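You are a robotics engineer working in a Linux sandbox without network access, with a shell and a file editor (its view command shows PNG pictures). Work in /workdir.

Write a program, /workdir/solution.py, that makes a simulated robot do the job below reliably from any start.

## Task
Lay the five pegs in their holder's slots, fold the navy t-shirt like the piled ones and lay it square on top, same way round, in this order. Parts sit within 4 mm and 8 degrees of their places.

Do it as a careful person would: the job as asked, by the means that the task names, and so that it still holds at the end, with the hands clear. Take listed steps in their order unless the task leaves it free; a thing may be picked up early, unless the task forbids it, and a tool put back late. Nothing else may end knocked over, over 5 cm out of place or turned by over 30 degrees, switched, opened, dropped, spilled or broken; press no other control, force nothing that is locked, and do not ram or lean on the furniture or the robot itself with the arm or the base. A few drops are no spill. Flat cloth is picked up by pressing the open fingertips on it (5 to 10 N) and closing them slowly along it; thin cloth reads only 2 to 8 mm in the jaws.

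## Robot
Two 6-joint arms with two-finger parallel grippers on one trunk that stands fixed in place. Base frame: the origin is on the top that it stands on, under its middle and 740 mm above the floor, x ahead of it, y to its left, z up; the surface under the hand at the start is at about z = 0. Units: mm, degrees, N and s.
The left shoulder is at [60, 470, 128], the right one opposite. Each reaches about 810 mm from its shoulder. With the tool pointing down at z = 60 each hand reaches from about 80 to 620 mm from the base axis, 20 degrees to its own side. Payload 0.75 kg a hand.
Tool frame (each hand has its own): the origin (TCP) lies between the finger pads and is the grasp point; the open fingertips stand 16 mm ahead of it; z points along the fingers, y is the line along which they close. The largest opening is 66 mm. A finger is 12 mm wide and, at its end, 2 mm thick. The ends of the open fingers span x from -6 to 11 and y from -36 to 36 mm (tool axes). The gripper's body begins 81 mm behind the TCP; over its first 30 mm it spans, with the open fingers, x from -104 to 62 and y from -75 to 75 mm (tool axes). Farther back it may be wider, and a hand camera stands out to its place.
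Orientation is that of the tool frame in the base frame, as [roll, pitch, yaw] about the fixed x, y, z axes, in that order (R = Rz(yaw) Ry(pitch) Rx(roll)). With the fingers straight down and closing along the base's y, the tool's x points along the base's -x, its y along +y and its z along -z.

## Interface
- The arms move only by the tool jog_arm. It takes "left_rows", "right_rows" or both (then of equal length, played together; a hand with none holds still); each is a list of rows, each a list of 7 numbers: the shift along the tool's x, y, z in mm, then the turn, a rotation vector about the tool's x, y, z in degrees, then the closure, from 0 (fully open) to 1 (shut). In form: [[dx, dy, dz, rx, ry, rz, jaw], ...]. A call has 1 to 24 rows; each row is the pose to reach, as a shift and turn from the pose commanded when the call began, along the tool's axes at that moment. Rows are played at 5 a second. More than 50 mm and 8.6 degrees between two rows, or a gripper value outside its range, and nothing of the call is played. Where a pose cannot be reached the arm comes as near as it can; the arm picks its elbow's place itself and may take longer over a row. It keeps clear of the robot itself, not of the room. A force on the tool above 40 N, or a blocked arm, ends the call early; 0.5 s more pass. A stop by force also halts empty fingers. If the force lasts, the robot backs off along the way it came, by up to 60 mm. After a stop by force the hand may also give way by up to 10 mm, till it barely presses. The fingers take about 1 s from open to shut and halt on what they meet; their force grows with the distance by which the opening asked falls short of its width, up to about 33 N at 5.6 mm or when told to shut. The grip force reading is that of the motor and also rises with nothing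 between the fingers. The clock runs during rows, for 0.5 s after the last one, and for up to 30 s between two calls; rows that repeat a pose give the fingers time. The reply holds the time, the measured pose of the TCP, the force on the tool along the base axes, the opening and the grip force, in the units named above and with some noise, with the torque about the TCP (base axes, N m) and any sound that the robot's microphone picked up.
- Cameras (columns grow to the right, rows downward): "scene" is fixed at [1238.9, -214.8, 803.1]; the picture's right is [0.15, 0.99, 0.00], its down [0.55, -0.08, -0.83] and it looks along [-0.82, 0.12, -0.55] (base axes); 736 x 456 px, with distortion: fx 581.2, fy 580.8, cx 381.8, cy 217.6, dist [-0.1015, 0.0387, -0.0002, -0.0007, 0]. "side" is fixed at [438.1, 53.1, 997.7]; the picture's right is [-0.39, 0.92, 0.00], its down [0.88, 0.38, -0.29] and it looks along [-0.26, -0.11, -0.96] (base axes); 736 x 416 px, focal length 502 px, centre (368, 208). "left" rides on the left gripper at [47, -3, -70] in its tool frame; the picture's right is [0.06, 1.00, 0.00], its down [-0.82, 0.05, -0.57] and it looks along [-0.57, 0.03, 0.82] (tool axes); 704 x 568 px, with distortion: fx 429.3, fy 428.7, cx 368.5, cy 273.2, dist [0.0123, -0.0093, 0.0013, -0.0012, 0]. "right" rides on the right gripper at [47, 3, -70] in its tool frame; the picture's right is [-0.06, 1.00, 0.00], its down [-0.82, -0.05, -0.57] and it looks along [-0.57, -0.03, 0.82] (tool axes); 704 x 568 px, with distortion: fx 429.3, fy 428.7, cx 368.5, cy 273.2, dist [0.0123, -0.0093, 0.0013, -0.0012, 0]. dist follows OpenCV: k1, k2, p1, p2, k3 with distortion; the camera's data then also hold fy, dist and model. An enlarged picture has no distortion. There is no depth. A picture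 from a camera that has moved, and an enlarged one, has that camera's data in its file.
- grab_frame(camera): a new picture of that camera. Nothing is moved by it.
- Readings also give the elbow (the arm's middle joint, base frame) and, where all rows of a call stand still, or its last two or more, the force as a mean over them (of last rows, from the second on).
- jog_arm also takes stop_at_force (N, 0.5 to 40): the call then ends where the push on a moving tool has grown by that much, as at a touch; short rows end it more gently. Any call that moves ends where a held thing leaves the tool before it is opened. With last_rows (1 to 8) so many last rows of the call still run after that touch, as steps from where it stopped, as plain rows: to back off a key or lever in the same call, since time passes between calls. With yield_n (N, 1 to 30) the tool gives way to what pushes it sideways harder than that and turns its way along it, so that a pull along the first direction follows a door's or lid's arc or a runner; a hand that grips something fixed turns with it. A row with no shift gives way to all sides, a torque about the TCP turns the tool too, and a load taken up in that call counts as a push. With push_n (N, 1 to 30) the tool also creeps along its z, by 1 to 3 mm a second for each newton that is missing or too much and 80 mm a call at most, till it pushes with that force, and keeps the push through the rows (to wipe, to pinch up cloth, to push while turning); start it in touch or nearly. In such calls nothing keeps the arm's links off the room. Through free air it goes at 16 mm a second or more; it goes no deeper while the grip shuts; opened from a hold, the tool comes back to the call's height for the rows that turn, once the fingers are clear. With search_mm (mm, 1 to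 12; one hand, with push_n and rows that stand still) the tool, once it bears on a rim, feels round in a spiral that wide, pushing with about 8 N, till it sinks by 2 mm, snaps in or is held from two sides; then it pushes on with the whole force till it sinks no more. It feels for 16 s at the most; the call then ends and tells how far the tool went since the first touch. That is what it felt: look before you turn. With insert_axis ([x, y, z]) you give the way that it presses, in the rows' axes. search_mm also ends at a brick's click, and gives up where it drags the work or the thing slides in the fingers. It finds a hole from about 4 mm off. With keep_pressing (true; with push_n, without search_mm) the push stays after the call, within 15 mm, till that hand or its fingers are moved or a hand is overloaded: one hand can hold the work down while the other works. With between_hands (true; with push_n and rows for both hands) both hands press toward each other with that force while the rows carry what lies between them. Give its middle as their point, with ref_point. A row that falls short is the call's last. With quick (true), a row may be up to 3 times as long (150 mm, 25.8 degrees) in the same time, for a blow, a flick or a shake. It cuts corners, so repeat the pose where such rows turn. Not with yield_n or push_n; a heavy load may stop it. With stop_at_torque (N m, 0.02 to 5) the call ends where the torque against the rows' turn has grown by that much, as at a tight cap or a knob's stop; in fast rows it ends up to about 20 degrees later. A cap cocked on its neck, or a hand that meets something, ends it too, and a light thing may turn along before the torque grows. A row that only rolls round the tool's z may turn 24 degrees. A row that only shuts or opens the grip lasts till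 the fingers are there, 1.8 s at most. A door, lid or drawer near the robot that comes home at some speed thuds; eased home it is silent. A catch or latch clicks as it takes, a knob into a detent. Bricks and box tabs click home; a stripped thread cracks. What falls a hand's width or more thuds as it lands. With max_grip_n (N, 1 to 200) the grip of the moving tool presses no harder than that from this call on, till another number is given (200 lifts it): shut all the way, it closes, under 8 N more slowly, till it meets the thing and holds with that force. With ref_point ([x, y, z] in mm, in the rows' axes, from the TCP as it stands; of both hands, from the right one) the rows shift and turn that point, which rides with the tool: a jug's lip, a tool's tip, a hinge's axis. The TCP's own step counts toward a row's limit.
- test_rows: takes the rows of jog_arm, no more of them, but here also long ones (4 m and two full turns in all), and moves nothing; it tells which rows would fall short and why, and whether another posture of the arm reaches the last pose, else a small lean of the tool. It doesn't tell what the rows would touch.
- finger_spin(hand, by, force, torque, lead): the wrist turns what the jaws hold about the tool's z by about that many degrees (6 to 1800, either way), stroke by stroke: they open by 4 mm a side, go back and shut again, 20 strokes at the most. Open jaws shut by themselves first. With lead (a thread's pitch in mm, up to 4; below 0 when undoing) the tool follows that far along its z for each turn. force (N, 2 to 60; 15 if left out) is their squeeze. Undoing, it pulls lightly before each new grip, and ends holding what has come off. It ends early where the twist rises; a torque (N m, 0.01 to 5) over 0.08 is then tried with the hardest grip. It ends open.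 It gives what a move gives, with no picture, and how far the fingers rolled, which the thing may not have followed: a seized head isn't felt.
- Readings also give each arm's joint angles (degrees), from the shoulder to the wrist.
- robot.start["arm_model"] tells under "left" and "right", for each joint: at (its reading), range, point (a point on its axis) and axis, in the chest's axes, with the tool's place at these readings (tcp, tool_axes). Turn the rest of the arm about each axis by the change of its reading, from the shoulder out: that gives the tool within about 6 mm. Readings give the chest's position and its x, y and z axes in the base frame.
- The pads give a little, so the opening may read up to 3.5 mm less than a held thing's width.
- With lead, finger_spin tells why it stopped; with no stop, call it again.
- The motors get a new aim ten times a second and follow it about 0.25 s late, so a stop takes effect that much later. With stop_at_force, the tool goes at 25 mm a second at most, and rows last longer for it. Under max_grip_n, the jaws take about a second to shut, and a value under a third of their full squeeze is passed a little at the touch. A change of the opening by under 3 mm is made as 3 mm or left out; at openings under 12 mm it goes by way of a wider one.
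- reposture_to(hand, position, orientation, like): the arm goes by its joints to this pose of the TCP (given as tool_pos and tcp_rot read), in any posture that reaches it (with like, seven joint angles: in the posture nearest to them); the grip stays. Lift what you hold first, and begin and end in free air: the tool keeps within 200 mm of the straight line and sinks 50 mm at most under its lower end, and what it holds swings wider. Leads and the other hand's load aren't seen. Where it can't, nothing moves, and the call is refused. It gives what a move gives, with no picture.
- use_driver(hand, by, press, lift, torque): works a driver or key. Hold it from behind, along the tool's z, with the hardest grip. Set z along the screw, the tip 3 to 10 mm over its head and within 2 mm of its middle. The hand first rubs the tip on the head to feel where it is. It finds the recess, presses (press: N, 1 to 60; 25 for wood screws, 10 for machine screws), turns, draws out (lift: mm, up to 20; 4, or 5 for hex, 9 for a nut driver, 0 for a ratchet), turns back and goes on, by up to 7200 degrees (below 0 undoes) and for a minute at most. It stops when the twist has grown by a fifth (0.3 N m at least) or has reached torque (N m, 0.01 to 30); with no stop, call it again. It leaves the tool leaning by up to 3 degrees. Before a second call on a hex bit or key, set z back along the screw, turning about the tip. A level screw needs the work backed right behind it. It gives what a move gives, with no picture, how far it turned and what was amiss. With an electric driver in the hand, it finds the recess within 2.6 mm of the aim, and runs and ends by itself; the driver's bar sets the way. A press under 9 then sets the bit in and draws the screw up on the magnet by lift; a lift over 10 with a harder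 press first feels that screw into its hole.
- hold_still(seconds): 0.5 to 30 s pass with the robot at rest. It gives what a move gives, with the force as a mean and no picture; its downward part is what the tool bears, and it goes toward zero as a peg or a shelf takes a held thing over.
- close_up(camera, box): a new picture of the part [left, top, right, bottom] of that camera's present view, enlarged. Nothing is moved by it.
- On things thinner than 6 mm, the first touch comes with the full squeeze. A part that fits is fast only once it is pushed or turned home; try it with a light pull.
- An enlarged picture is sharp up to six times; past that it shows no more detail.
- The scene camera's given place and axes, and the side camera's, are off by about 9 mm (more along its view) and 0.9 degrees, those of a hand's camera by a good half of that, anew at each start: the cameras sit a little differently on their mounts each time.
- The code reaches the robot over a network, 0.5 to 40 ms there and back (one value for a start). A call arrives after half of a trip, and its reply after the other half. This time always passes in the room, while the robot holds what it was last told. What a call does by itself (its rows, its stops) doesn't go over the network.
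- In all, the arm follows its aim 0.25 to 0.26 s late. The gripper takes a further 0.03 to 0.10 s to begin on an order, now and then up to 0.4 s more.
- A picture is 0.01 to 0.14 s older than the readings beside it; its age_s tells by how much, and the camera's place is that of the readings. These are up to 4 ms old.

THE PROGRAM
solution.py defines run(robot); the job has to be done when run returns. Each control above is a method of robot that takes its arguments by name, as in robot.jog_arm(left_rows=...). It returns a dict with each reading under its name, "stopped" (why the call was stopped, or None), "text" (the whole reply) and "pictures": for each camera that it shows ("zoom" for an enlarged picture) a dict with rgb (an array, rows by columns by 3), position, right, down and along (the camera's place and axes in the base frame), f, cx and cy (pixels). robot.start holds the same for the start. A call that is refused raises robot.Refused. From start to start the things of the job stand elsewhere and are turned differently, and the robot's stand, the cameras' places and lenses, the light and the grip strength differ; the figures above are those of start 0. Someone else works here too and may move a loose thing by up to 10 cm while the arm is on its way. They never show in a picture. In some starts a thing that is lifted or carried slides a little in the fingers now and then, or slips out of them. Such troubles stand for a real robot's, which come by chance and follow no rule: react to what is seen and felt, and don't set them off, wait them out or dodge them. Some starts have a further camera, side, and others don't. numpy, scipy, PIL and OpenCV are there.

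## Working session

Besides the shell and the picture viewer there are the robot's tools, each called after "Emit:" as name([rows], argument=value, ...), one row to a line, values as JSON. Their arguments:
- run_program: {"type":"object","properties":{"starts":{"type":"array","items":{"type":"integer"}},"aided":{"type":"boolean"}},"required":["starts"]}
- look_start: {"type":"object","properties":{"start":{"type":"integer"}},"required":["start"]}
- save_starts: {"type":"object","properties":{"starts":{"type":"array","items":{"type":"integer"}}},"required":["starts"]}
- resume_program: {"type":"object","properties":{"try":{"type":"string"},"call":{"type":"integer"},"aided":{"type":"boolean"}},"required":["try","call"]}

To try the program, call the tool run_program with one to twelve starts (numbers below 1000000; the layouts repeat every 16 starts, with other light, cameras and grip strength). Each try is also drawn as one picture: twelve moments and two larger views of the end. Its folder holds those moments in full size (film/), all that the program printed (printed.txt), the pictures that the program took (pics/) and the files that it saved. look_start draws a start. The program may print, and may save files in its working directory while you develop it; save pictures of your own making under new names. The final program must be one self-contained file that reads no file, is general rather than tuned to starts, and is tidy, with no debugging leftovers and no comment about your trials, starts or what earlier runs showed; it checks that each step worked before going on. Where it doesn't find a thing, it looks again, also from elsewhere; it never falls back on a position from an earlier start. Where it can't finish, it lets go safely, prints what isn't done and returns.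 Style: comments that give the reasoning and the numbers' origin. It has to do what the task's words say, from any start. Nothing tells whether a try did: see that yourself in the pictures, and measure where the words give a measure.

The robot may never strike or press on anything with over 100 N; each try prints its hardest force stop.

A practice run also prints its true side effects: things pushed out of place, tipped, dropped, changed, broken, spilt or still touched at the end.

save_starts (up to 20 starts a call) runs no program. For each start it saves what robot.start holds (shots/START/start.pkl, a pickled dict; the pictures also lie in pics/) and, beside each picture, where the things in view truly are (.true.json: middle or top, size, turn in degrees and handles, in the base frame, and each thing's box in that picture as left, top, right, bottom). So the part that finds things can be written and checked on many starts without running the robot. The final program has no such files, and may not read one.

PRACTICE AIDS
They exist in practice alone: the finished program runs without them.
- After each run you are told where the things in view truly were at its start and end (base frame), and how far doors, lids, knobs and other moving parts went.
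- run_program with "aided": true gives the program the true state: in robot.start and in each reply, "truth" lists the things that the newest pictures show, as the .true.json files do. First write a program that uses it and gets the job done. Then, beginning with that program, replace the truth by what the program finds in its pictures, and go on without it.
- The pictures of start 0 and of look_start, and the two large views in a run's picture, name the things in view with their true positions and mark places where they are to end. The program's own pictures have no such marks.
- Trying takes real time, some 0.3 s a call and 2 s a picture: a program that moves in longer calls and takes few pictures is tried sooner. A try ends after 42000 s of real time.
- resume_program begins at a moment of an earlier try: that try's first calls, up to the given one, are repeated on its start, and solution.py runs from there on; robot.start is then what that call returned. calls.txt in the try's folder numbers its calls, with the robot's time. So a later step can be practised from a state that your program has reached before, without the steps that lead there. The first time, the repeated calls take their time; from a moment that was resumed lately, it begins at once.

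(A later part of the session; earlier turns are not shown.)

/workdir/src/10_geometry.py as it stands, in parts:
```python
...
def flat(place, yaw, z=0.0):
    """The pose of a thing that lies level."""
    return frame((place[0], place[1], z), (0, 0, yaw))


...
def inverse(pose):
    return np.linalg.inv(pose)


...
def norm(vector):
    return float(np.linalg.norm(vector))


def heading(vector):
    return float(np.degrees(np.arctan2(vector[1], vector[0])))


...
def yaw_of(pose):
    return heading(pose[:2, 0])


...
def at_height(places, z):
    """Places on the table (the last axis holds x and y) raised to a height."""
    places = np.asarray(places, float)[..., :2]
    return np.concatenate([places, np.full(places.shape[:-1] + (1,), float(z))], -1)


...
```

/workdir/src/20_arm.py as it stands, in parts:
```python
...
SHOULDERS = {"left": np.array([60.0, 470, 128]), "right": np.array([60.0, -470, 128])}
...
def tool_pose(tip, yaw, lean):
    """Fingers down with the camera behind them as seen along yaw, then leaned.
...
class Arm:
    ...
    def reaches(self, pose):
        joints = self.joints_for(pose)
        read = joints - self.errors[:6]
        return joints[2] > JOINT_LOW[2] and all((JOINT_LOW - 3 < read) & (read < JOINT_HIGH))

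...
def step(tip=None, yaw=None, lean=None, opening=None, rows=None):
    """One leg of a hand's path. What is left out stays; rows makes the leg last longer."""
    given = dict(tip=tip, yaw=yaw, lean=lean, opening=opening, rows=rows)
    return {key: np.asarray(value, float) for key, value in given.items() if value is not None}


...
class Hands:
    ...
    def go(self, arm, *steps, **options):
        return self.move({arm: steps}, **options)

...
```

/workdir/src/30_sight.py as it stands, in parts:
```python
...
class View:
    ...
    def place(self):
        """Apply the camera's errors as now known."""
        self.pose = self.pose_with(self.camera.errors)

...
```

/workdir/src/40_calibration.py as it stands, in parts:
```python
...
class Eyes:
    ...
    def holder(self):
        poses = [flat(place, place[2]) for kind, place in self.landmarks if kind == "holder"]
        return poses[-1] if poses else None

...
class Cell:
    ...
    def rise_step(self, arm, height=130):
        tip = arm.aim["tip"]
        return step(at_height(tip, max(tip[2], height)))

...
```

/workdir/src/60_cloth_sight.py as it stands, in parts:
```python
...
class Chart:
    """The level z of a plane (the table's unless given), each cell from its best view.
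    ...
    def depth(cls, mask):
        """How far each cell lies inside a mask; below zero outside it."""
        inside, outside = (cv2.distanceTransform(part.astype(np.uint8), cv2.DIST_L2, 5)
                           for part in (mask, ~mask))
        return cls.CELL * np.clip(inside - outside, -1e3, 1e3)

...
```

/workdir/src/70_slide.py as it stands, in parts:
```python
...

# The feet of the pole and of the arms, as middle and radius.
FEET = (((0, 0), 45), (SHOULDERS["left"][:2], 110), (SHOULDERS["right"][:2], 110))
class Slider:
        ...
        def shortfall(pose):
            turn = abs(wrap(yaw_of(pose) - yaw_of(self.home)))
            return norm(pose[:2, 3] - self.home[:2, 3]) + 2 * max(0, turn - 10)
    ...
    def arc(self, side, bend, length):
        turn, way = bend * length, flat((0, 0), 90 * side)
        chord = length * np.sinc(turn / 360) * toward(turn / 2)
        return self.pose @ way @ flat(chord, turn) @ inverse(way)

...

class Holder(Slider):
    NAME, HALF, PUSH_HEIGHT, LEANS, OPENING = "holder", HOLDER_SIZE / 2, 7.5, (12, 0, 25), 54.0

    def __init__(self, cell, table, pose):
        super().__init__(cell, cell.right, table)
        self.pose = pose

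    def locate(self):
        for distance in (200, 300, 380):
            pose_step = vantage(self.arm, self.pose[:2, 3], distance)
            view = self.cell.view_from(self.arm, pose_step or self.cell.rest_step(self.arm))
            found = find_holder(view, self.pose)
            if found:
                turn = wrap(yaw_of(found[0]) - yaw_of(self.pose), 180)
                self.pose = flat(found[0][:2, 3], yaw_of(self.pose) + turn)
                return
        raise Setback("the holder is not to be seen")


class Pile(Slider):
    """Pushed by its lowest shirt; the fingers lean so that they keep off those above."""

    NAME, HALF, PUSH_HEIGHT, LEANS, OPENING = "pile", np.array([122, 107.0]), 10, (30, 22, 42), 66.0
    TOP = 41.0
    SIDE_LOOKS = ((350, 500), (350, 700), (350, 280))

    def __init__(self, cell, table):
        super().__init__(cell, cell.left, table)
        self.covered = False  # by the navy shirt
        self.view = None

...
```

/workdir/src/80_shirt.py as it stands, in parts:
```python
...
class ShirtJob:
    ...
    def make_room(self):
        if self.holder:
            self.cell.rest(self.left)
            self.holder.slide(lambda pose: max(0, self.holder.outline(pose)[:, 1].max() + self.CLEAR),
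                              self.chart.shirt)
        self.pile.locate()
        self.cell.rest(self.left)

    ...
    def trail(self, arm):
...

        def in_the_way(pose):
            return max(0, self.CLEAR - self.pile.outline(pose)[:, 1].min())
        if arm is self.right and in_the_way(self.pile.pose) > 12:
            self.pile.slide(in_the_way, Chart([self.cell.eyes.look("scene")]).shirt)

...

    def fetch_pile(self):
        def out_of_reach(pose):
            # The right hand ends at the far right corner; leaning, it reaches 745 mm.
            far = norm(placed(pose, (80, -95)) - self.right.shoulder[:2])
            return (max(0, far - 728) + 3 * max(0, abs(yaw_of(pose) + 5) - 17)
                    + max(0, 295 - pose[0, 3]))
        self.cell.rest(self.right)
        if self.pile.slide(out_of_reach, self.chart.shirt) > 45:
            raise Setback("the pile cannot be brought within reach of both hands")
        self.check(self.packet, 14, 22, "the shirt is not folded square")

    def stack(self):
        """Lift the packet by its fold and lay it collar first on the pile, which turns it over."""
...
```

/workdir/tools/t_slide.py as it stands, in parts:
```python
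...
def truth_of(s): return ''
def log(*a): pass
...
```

View /workdir/v/m.png

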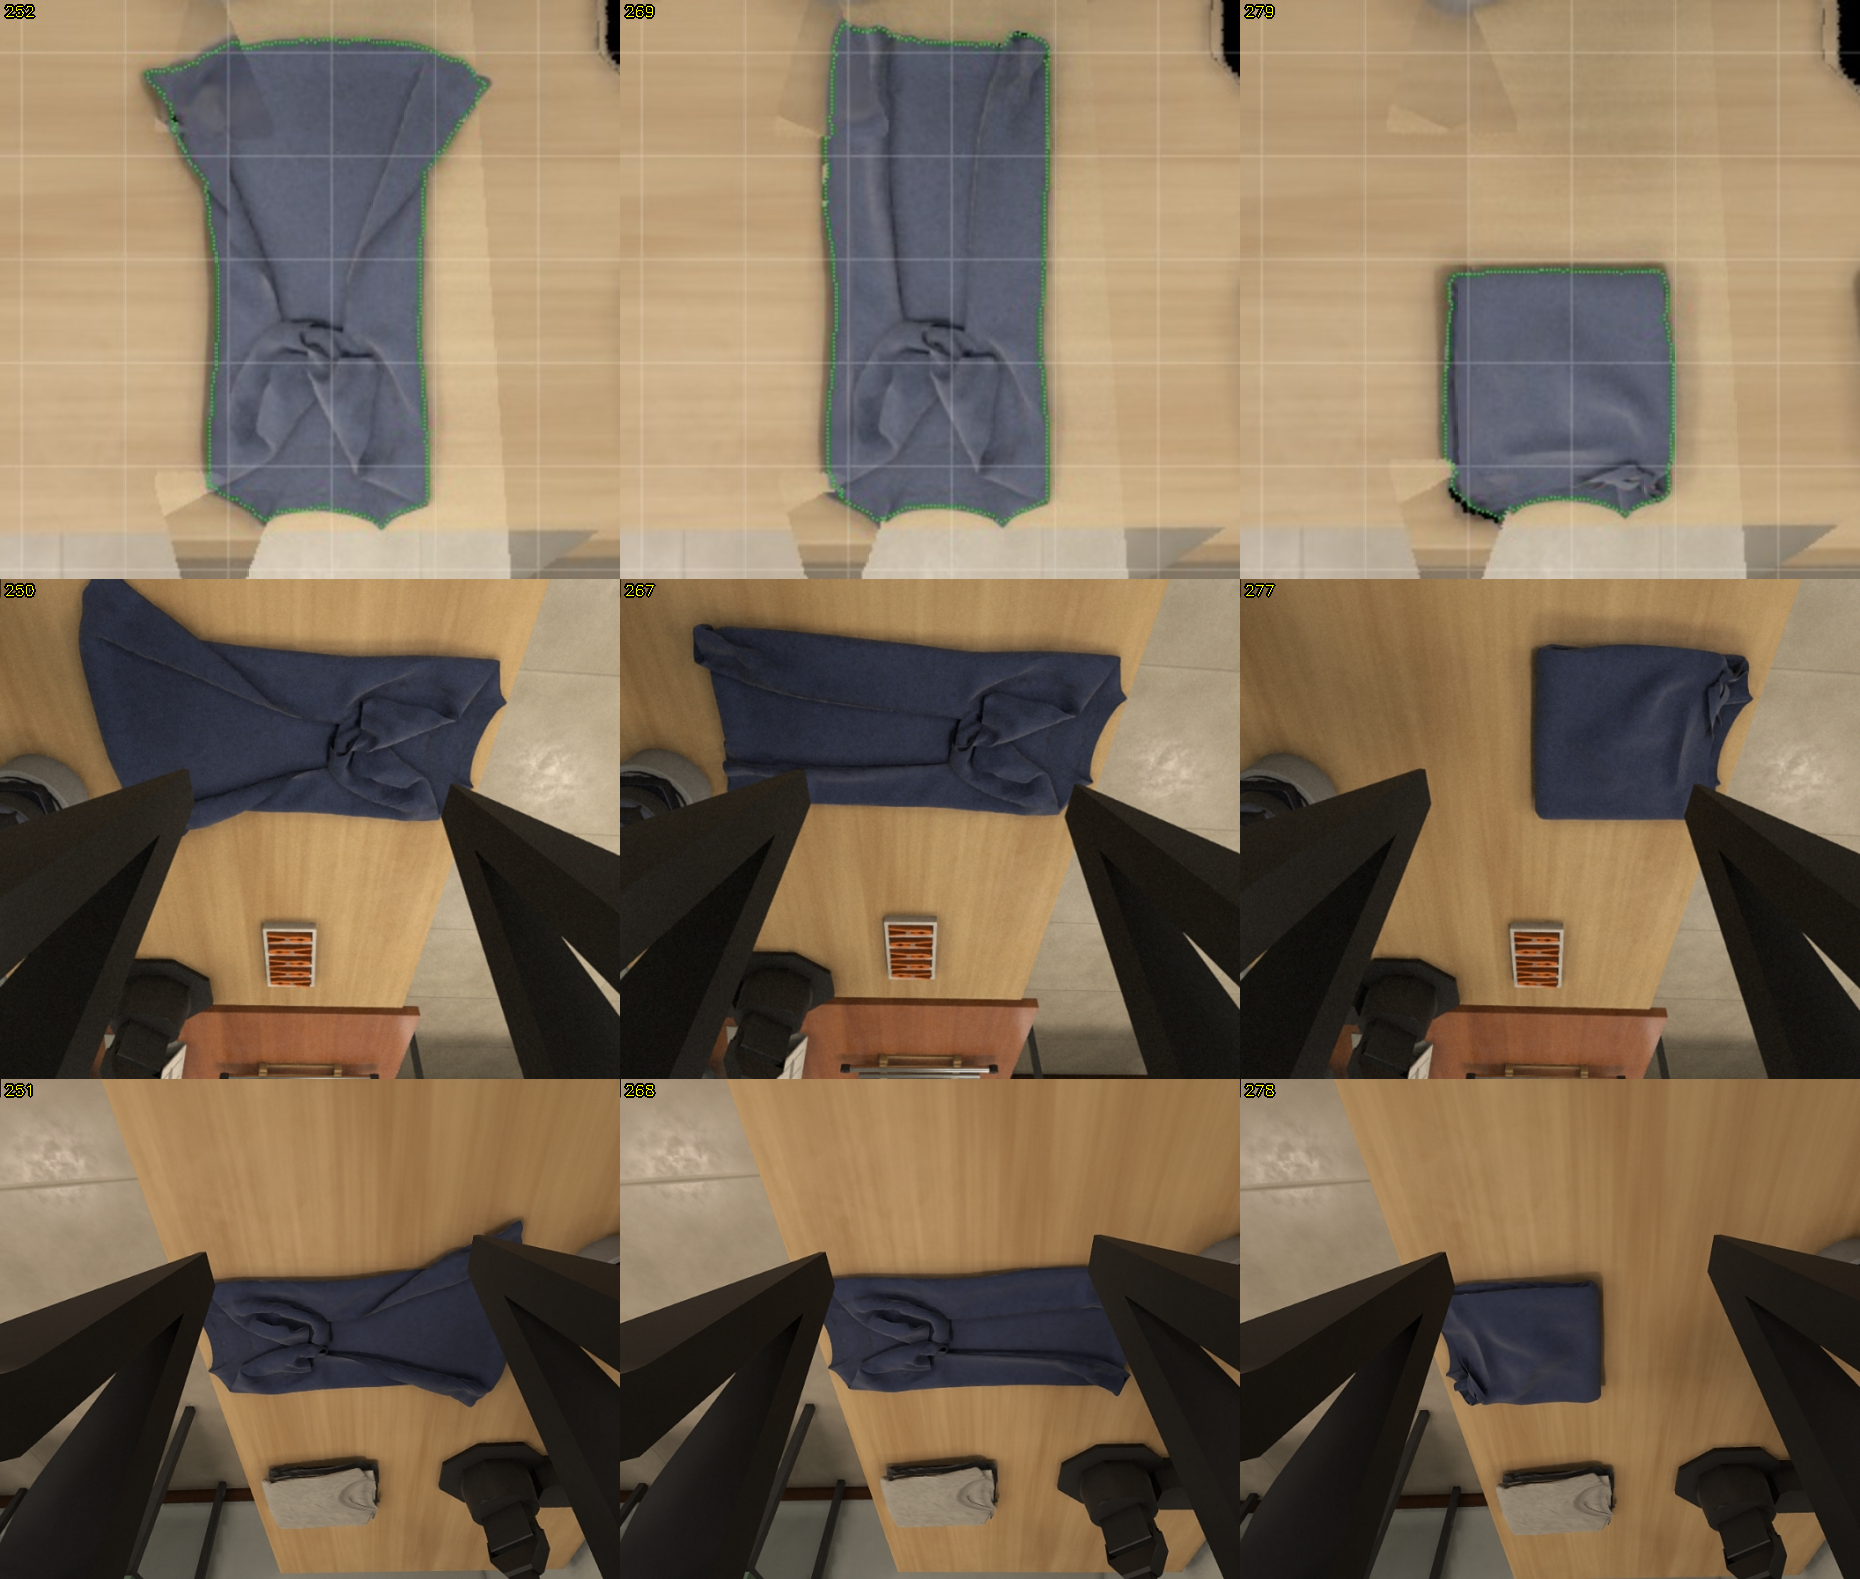

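```bash
cd /workdir && cat tools/t_slide.py && python3 - <<'E'
p='src/70_slide.py'; s=open(p).read()
a=s.index("# The feet of the pole"); b=s.index("class Holder(Slider):")
new='''def number(place):
    """A place or a way on the table as x + iy; a product then turns it."""
    return place[..., 0] + 1j * place[..., 1]


def pair(value):
    return np.stack([np.real(value), np.imag(value)], -1)


class Slider:
    """A firm thing that one hand slides elsewhere for a while, and then back to its place.

    The open fingertips push low on one of its sides. It then moves square to that side,
    and follows them along an arc. Its pose is planned as the complex numbers middle and along.
    """

    NAME = HALF = PUSH_HEIGHT = LEANS = OPENING = None
    GAP = 32.0  # the fingers come down this far from the side
    # A stroke is one of these ways in the thing's own axes, bends (per mm) and lengths.
    WAYS, BENDS, LENGTHS = np.ix_([1, 1j, -1, -1j], np.radians(np.linspace(-0.3, 0.3, 11)),
                                  np.arange(0, 420, 14.0))
    # The feet of the pole and of the arms, as middle and radius.
    FEET = (((0, 0), 45), (SHOULDERS["left"][:2], 110), (SHOULDERS["right"][:2], 110))

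    def __init__(self, cell, arm, table):
        self.cell, self.hands, self.arm = cell, cell.hands, arm
        self.pose = self.home = None
        feet = np.min([np.linalg.norm(Chart.PLACES - middle, axis=-1) - radius
                       for middle, radius in self.FEET], axis=0)
        self.room = np.minimum(feet, Chart.depth(table)) - 10  # what each cell has to spare

    def locate(self):
        raise NotImplementedError

    def corners(self, middle, along):
        """Far left, near left, near right and far right, on the last axis."""
        own = number(self.HALF * [(1, 1), (-1, 1), (-1, -1), (1, -1)])
        return np.expand_dims(middle, -1) + np.multiply.outer(along, own)

    @staticmethod
    def numbers(pose):
        return number(pose[:, 3]), number(pose[:, 0])

    def slide(self, shortfall, cloth=None):
        """Push until shortfall(corners), a distance from what is wanted, is under 12 mm.

        cloth is a mask to keep off; it is given on the way out, and not on the way back.
        Returns the shortfall that is left.
        """
        for strokes_left in range(6, -1, -1):
            self.locate()
            left = shortfall(self.corners(*self.numbers(self.pose)))
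            log("  slide", self.NAME, self.pose[:2, 3], round(yaw_of(self.pose), 1), round(left), truth_of(self))  #dev
            stroke = strokes_left and left > 12 and self.best_stroke(shortfall, cloth)
            if not stroke:
                return left
            if self.home is None:
                self.home = self.pose
            self.push(*stroke)

    def slide_home(self):
        """True if it is well within the 50 mm and 30 degrees that the task allows."""
        if self.home is None:
            return True
        home = self.corners(*self.numbers(self.home))
        self.slide(lambda corners: np.abs(corners - home).mean(-1) - 4)
        off = inverse(self.home) @ self.pose
        return norm(off[:2, 3]) < 38 and abs(yaw_of(off)) < 22

    def strokes(self, middle, along):
        """Where all strokes take it from some poses, with the fingertips' place and way."""
        turns = self.BENDS * self.LENGTHS
        start = np.multiply.outer(along, self.WAYS)
        middle = (np.expand_dims(middle, (-1, -2, -3))
                  + start * self.LENGTHS * np.sinc(turns / 2 / np.pi) * np.exp(0.5j * turns))
        way = start * np.exp(1j * turns)
        # The table's friction resists a turn at the mean radius, 0.55 of that of the corners.
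        offset = self.BENDS * (0.55 * norm(self.HALF)) ** 2
        tip = middle - way * (np.abs(pair(self.WAYS)) @ self.HALF + 1j * offset)
        return middle, way / self.WAYS, tip, way

    def hand_fits(self, tip, way):
        """The hand reaches there, and its camera keeps off the arm's foot and the pole."""
        shoulder, camera = number(self.arm.shoulder), tip - 65 * way
        return ((abs(camera - shoulder) < 570) & (np.minimum(abs(tip), abs(camera)) > 75)
                & (np.minimum(abs(tip - shoulder), abs(camera - shoulder)) > 195))

    def best_stroke(self, shortfall, cloth):
        """The first of the two strokes that do most good, as (way, bend, length) indices."""
        off_cloth = np.full(self.room.shape, 1e3) if cloth is None else -Chart.depth(cloth) - 35

        def spare(middle, along):
            corners = self.corners(middle, along)
            outline = np.linspace(corners, np.roll(corners, 1, -1), 4, endpoint=False)
            return Chart.values(np.minimum(self.room, off_cloth), pair(outline)).min((0, -1))

        def costs(middle, along, tip, way):
            start = tip - self.GAP * way
            free = (spare(middle, along) >= least) & self.hand_fits(tip, way)
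            free &= (self.hand_fits(start, way) & (Chart.values(off_cloth, pair(start)) > 0))[..., :1]
            free = np.logical_and.accumulate(free, -1)
            if cloth is not None:  # on the way out, only what can be undone from the other side
                free &= self.hand_fits(2 * middle - start, -way)
            effort = 8 + self.LENGTHS * (0.05 + 8 * np.abs(self.BENDS))
            return np.where(self.LENGTHS == 0, 0, np.where(free, effort, np.inf))

        # Where the thing stands or has stood in a margin, it may go on doing so.
        least = min(0, *(spare(*self.numbers(pose)) - 2
                         for pose in (self.pose, self.home if cloth is None else self.pose)))
        first = self.strokes(*self.numbers(self.pose))
        total = costs(*first)
        moved = np.isfinite(total) & (self.LENGTHS > 0)
        second = self.strokes(first[0][moved], first[1][moved])
        rest = costs(*second) + np.maximum(shortfall(self.corners(*second[:2])), 0)
        total[moved] += rest.min((1, 2, 3), initial=np.inf)
        total[..., 0] = shortfall(self.corners(*self.numbers(self.pose)))
        best = np.unravel_index(total.argmin(), total.shape)
        return best if best[2] else None

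    def pushing(self, tip, way, roll):
        """The step for the fingertips at a place, leaning the way they push if they can."""
        tip, yaw = at_height(pair(tip), self.PUSH_HEIGHT), heading(pair(way)) + roll
        lean = next((lean for lean in self.LEANS
                     if self.arm.reaches(tool_pose(tip, yaw, lean * pair(way)))), 0)
        return step(tip, yaw, lean * pair(way), self.OPENING)

    def push(self, side, bend, length):
        middle, along, tips, ways = (values[side, bend, :length + 1]
                                     for values in self.strokes(*self.numbers(self.pose)))
        log("  stroke", side, pair(middle[-1]), round(heading(pair(along[-1]))))  #dev
        # The wrist cannot roll a full half turn, so toward its shoulder the hand pushes backward.
        arm = self.arm
        roll = 180 * (np.abs(np.angle(ways / (tips - number(arm.shoulder)), deg=True)).max() > 150)
        start = self.pushing(tips[0] - self.GAP * ways[0], ways[0], roll)
        self.hands.go(arm, self.cell.rise_step(arm, 150), dict(start, tip=start["tip"] + (0, 0, 140)),
                      step(start["tip"] + (0, 0, 45)), stride=46)
        self.hands.go(arm, start, stop_at_force=20)
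        back = 0
        if norm(arm.tip - start["tip"]) < 15:  # or else it has come down on something
            self.hands.go(arm, *(self.pushing(tip, way, roll) for tip, way in zip(tips, ways)))
            self.pose, back = flat(pair(middle[-1]), heading(pair(along[-1]))), 25 * ways[-1]
        clear = at_height(arm.aim["tip"][:2] - pair(back), arm.aim["tip"][2] + 10)
        self.hands.go(arm, step(clear), step(at_height(clear, 150)))


'''
s=s[:a]+new+s[b:]
s=s.replace('10, (30, 22, 42), 66.0','10, (30, 22, 12), 66.0').replace('7.5, (12, 0, 25), 54.0','7.5, (12, 25), 54.0')
open(p,'w').write(s)

p='src/80_shirt.py'; s=open(p).read()
s=s.replace('''            self.holder.slide(lambda pose: max(0, self.holder.outline(pose)[:, 1].max() + self.CLEAR),
                              self.chart.shirt)''','''            self.holder.slide(lambda corners: corners.imag.max(-1) + self.CLEAR, self.chart.shirt)''')
s=s.replace('''        def in_the_way(pose):
            return max(0, self.CLEAR - self.pile.outline(pose)[:, 1].min())
        if arm is self.right and in_the_way(self.pile.pose) > 12:
''','''        def in_the_way(corners):
            return self.CLEAR - corners.imag.min(-1)
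        if arm is self.right and in_the_way(self.pile.corners(*Slider.numbers(self.pile.pose))) > 12:
''')
a=s.index("    def fetch_pile(self):"); b=s.index("        self.cell.rest(self.right)\n        if self.pile.slide(out_of")
s=s[:a]+'''    def out_of_reach(self, corners):
        """By how much a pile with these corners misses a place where both hands can work."""
        near, far = corners[..., 2], corners[..., 3]
        misses = (abs(far - number(self.right.shoulder)) - 735,  # the right arm's reach, leaning
                  175 - near.real,  # room for the right hand beside the pole
                  3 * (np.abs(np.angle(far - near, deg=True) + 8) - 15))
        return sum(np.maximum(miss, 0) for miss in misses)

    def fetch_pile(self):
'''+s[b:]
s=s.replace("self.pile.slide(out_of_reach, self.chart.shirt) > 45","self.pile.slide(self.out_of_reach, self.chart.shirt) > 40")
open(p,'w').write(s)
E
```

```text
exec(open('/workdir/tools/lib.py').read())
H={0:(325,-342,-177),1:(268,-224,96),2:(372,-128,-8),3:(198,-179,-139),4:(442,-390,133),5:(322,-246,167),6:(275,-200,-81),7:(289,-337,85),8:(375,-324,176),9:(435,-227,77),10:(342,-311,-73),11:(288,-412,-102),12:(286,-221,95),13:(410,-444,-91),14:(409,-296,41),15:(254,-193,97)}
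P={0:(412,508,4),1:(389,606,-3),2:(303,590,16),3:(309,539,-7),4:(252,294,11),5:(352,448,6),6:(371,622,14),7:(378,543,-13),8:(345,525,-7),9:(358,594,0),10:(315,630,10),11:(330,600,30),12:(300,560,-18),13:(351,345,14),14:(305,545,21),15:(315,590,32)}
st=pickle.load(open('/workdir/shots/0/start.pkl','rb')); lay=pickle.load(open('/workdir/v/layouts.pkl','rb'))
class C: hands=None; left=Arm('left',st); right=Arm('right',st)
table=Chart.covered_by(np.array([(0,-525),(560,-525),(560,900),(0,900.)])); packet=Chart.covered_by(np.array([(325,-105),(570,-105),(570,105),(325,105.)]))
def truth_of(s): return ''
def log(*a): pass
gain=float(sys.argv[1]); im=np.full((650,1460,3),255,'u1'); ims=[]
def draw(s,col): cv2.polylines(im,[(placed(s.pose,s.HALF*[(1,1),(-1,1),(-1,-1),(1,-1)])[:,::-1]+(640,-30)).astype('i4')],1,col,2)
def push(s,side,bend,length):
    L=length if length<200 else .6*length; s.pose=s.arc(side,bend*gain,L-4); out.append(f'[{side} {bend*length:.0f} {length}]'); draw(s,col)
Slider.push=push; Holder.locate=Pile.locate=lambda s:None
def near(pose): return max(0,norm(placed(pose,(80,-95))-C.right.shoulder[:2])-728)+3*max(0,abs(yaw_of(pose)+5)-17)+max(0,295-pose[0,3])
for k in range(16):
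    im=np.full((650,1460,3),255,'u1'); im[cv2.resize(packet.astype('u1'),None,fx=2,fy=2)>0]=(200,150,150); im[530]=0; im[:,115]=0
    for m,r in FEET: cv2.circle(im,(int(m[1])+640,int(m[0])-30),r,(0,0,0),-1)
    t=time.time(); out=[]; h=Holder(C,table,flat(H[k],H[k][2])); draw(h,(0,0,0)); col=(0,0,255); out.append('%.0f'%h.slide(lambda p:max(0,h.outline(p)[:,1].max()+297),lay[k][2])); col=(0,160,0); out.append(h.slide_home()); out.append('|')
    p=Pile(C,table); p.pose=flat(P[k],P[k][2]); draw(p,(0,0,0)); col=(255,0,0); out.append('%.0f'%p.slide(lambda q:max(0,297-p.outline(q)[:,1].min()),Chart.covered_by(np.array([(250,-300),(430,-300),(430,20),(250,20.)]))))
    col=(0,0,255); out.append('%.0f'%p.slide(near,packet)); out.append((p.pose[:2,3].round().tolist(),round(yaw_of(p.pose)))); col=(0,160,0); out.append(p.slide_home()); out.append((round(norm(p.pose[:2,3]-P[k][:2])),round(yaw_of(p.pose)-P[k][2])))
    print(k,*out,round(time.time()-t,1)); ims.append(im)
cv2.imwrite('/workdir/v/m.png',mont(ims,3,640,[str(s) for s in range(16)]))
```

```bash
cd /workdir && ls && wc -l src/*.py && cat src/70_slide.py
```

```text
__pycache__
exp
pics
runs
shots
solution.py
src
start0
tools
v
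    89 src/10_geometry.py
   296 src/20_arm.py
   373 src/30_sight.py
   241 src/40_calibration.py
   364 src/50_pegs.py
   131 src/60_cloth_sight.py
   202 src/70_slide.py
   385 src/80_shirt.py
     9 src/90_run.py
    91 src/dev.py
  2181 total
# ------------------------------------------------------------------- sliding

def number(place):
    """A place or a way on the table as x + iy; a product then turns it."""
    return place[..., 0] + 1j * place[..., 1]


def pair(value):
    return np.stack([np.real(value), np.imag(value)], -1)


class Slider:
    """A firm thing that one hand slides elsewhere for a while, and then back to its place.

    The open fingertips push low on one of its sides. It then moves square to that side,
    and follows them along an arc. Its pose is planned as the complex numbers middle and along.
    """

    NAME = HALF = PUSH_HEIGHT = LEANS = OPENING = None
    GAP = 32.0  # the fingers come down this far from the side
    # A stroke is one of these ways in the thing's own axes, bends (per mm) and lengths.
    WAYS, BENDS, LENGTHS = np.ix_([1, 1j, -1, -1j], np.radians(np.linspace(-0.3, 0.3, 11)),
                                  np.arange(0, 420, 14.0))
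    # The feet of the pole and of the arms, as middle and radius.
    FEET = (((0, 0), 45), (SHOULDERS["left"][:2], 110), (SHOULDERS["right"][:2], 110))

    def __init__(self, cell, arm, table):
        self.cell, self.hands, self.arm = cell, cell.hands, arm
        self.pose = self.home = None
        feet = np.min([np.linalg.norm(Chart.PLACES - middle, axis=-1) - radius
                       for middle, radius in self.FEET], axis=0)
        self.room = np.minimum(feet, Chart.depth(table)) - 10  # what each cell has to spare

    def locate(self):
        raise NotImplementedError

    def corners(self, middle, along):
        """Far left, near left, near right and far right, on the last axis."""
        own = number(self.HALF * [(1, 1), (-1, 1), (-1, -1), (1, -1)])
        return np.expand_dims(middle, -1) + np.multiply.outer(along, own)

    @staticmethod
    def numbers(pose):
        return number(pose[:, 3]), number(pose[:, 0])

    def slide(self, shortfall, cloth=None):
        """Push until shortfall(corners), a distance from what is wanted, is under 12 mm.

        cloth is a mask to keep off; it is given on the way out, and not on the way back.
        Returns the shortfall that is left.
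        """
        for strokes_left in range(6, -1, -1):
            self.locate()
            left = shortfall(self.corners(*self.numbers(self.pose)))
            log("  slide", self.NAME, self.pose[:2, 3], round(yaw_of(self.pose), 1), round(left), truth_of(self))  #dev
            stroke = strokes_left and left > 12 and self.best_stroke(shortfall, cloth)
            if not stroke:
                return left
            if self.home is None:
                self.home = self.pose
            self.push(*stroke)

    def slide_home(self):
        """True if it is well within the 50 mm and 30 degrees that the task allows."""
        if self.home is None:
            return True
        home = self.corners(*self.numbers(self.home))
        self.slide(lambda corners: np.abs(corners - home).mean(-1) - 4)
        off = inverse(self.home) @ self.pose
        return norm(off[:2, 3]) < 38 and abs(yaw_of(off)) < 22

    def strokes(self, middle, along):
        """Where all strokes take it from some poses, with the fingertips' place and way."""
        turns = self.BENDS * self.LENGTHS
        start = np.multiply.outer(along, self.WAYS)
        middle = (np.expand_dims(middle, (-1, -2, -3))
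                  + start * self.LENGTHS * np.sinc(turns / 2 / np.pi) * np.exp(0.5j * turns))
        way = start * np.exp(1j * turns)
        # The table's friction resists a turn at the mean radius, 0.55 of that of the corners.
        offset = self.BENDS * (0.55 * norm(self.HALF)) ** 2
        tip = middle - way * (np.abs(pair(self.WAYS)) @ self.HALF + 1j * offset)
        return middle, way / self.WAYS, tip, way

    def hand_fits(self, tip, way):
        """The hand reaches there, and its camera keeps off the arm's foot and the pole."""
        shoulder, camera = number(self.arm.shoulder), tip - 65 * way
        return ((abs(camera - shoulder) < 570) & (np.minimum(abs(tip), abs(camera)) > 75)
                & (np.minimum(abs(tip - shoulder), abs(camera - shoulder)) > 195))

    def best_stroke(self, shortfall, cloth):
        """The first of the two strokes that do most good, as (way, bend, length) indices."""
        off_cloth = np.full(self.room.shape, 1e3) if cloth is None else -Chart.depth(cloth) - 35

        def spare(middle, along):
            corners = self.corners(middle, along)
            outline = np.linspace(corners, np.roll(corners, 1, -1), 4, endpoint=False)
            return Chart.values(np.minimum(self.room, off_cloth), pair(outline)).min((0, -1))

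        def costs(middle, along, tip, way):
            start = tip - self.GAP * way
            free = (spare(middle, along) >= least) & self.hand_fits(tip, way)
            free &= (self.hand_fits(start, way) & (Chart.values(off_cloth, pair(start)) > 0))[..., :1]
            free = np.logical_and.accumulate(free, -1)
            if cloth is not None:  # on the way out, only what can be undone from the other side
                free &= self.hand_fits(2 * middle - start, -way)
            effort = 8 + self.LENGTHS * (0.05 + 8 * np.abs(self.BENDS))
            return np.where(self.LENGTHS == 0, 0, np.where(free, effort, np.inf))

        # Where the thing stands or has stood in a margin, it may go on doing so.
        least = min(0, *(spare(*self.numbers(pose)) - 2
                         for pose in (self.pose, self.home if cloth is None else self.pose)))
        first = self.strokes(*self.numbers(self.pose))
        total = costs(*first)
        moved = np.isfinite(total) & (self.LENGTHS > 0)
        second = self.strokes(first[0][moved], first[1][moved])
        rest = costs(*second) + np.maximum(shortfall(self.corners(*second[:2])), 0)
        total[moved] += rest.min((1, 2, 3), initial=np.inf)
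        total[..., 0] = shortfall(self.corners(*self.numbers(self.pose)))
        best = np.unravel_index(total.argmin(), total.shape)
        return best if best[2] else None

    def pushing(self, tip, way, roll):
        """The step for the fingertips at a place, leaning the way they push if they can."""
        tip, yaw = at_height(pair(tip), self.PUSH_HEIGHT), heading(pair(way)) + roll
        lean = next((lean for lean in self.LEANS
                     if self.arm.reaches(tool_pose(tip, yaw, lean * pair(way)))), 0)
        return step(tip, yaw, lean * pair(way), self.OPENING)

    def push(self, side, bend, length):
        middle, along, tips, ways = (values[side, bend, :length + 1]
                                     for values in self.strokes(*self.numbers(self.pose)))
        log("  stroke", side, pair(middle[-1]), round(heading(pair(along[-1]))))  #dev
        # The wrist cannot roll a full half turn, so toward its shoulder the hand pushes backward.
        arm = self.arm
        roll = 180 * (np.abs(np.angle(ways / (tips - number(arm.shoulder)), deg=True)).max() > 150)
        start = self.pushing(tips[0] - self.GAP * ways[0], ways[0], roll)
        self.hands.go(arm, self.cell.rise_step(arm, 150), dict(start, tip=start["tip"] + (0, 0, 140)),
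                      step(start["tip"] + (0, 0, 45)), stride=46)
        self.hands.go(arm, start, stop_at_force=20)
        back = 0
        if norm(arm.tip - start["tip"]) < 15:  # or else it has come down on something
            self.hands.go(arm, *(self.pushing(tip, way, roll) for tip, way in zip(tips, ways)))
            self.pose, back = flat(pair(middle[-1]), heading(pair(along[-1]))), 25 * ways[-1]
        clear = at_height(arm.aim["tip"][:2] - pair(back), arm.aim["tip"][2] + 10)
        self.hands.go(arm, step(clear), step(at_height(clear, 150)))


class Holder(Slider):
    NAME, HALF, PUSH_HEIGHT, LEANS, OPENING = "holder", HOLDER_SIZE / 2, 7.5, (12, 25), 54.0

    def __init__(self, cell, table, pose):
        super().__init__(cell, cell.right, table)
        self.pose = pose

    def locate(self):
        for distance in (200, 300, 380):
            pose_step = vantage(self.arm, self.pose[:2, 3], distance)
            view = self.cell.view_from(self.arm, pose_step or self.cell.rest_step(self.arm))
            found = find_holder(view, self.pose)
            if found:
                turn = wrap(yaw_of(found[0]) - yaw_of(self.pose), 180)
                self.pose = flat(found[0][:2, 3], yaw_of(self.pose) + turn)
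                return
        raise Setback("the holder is not to be seen")


class Pile(Slider):
    """Pushed by its lowest shirt; the fingers lean so that they keep off those above."""

    NAME, HALF, PUSH_HEIGHT, LEANS, OPENING = "pile", np.array([122, 107.0]), 10, (30, 22, 12), 66.0
    TOP = 41.0
    SIDE_LOOKS = ((350, 500), (350, 700), (350, 280))

    def __init__(self, cell, table):
        super().__init__(cell, cell.left, table)
        self.covered = False  # by the navy shirt
        self.view = None

    def locate(self):
        """Look from where it was, or from elsewhere, until it is in the middle of a view."""
        for place in ([] if self.pose is None else [self.pose[:2, 3]]) + list(self.SIDE_LOOKS):
            for _ in range(3):
                pose_step = vantage(self.arm, place, 330) or self.cell.rest_step(self.arm)
                self.view = self.cell.view_from(self.arm, pose_step)
                # Its rounded edges show 9 mm below its top.
                chart = Chart([self.view], self.TOP - 9 + 20 * self.covered)
                top = largest_part((chart.grey | chart.navy & self.covered) & chart.table())
                if top.sum() * Chart.CELL ** 2 < 6000:  # an eighth of it
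                    break
                middle = Chart.PLACES[top].mean(0)
                edge = chart.edge(top, chart.wood | chart.navy & (not self.covered))
                if len(edge) > 80 and norm(middle - place) < 70:
                    pose, misses = fit_outline(edge, PILE_OUTLINE,
                                               [flat(middle, yaw) for yaw in (-30, 0, 30)])
                    log("  pile", pose[:2, 3], round(yaw_of(pose), 1), np.percentile(misses, [50, 80, 95]))  #dev
                    if np.median(misses) < 12:
                        self.pose = pose
                        return
                place = middle
        raise Setback("the pile is not to be seen")
```

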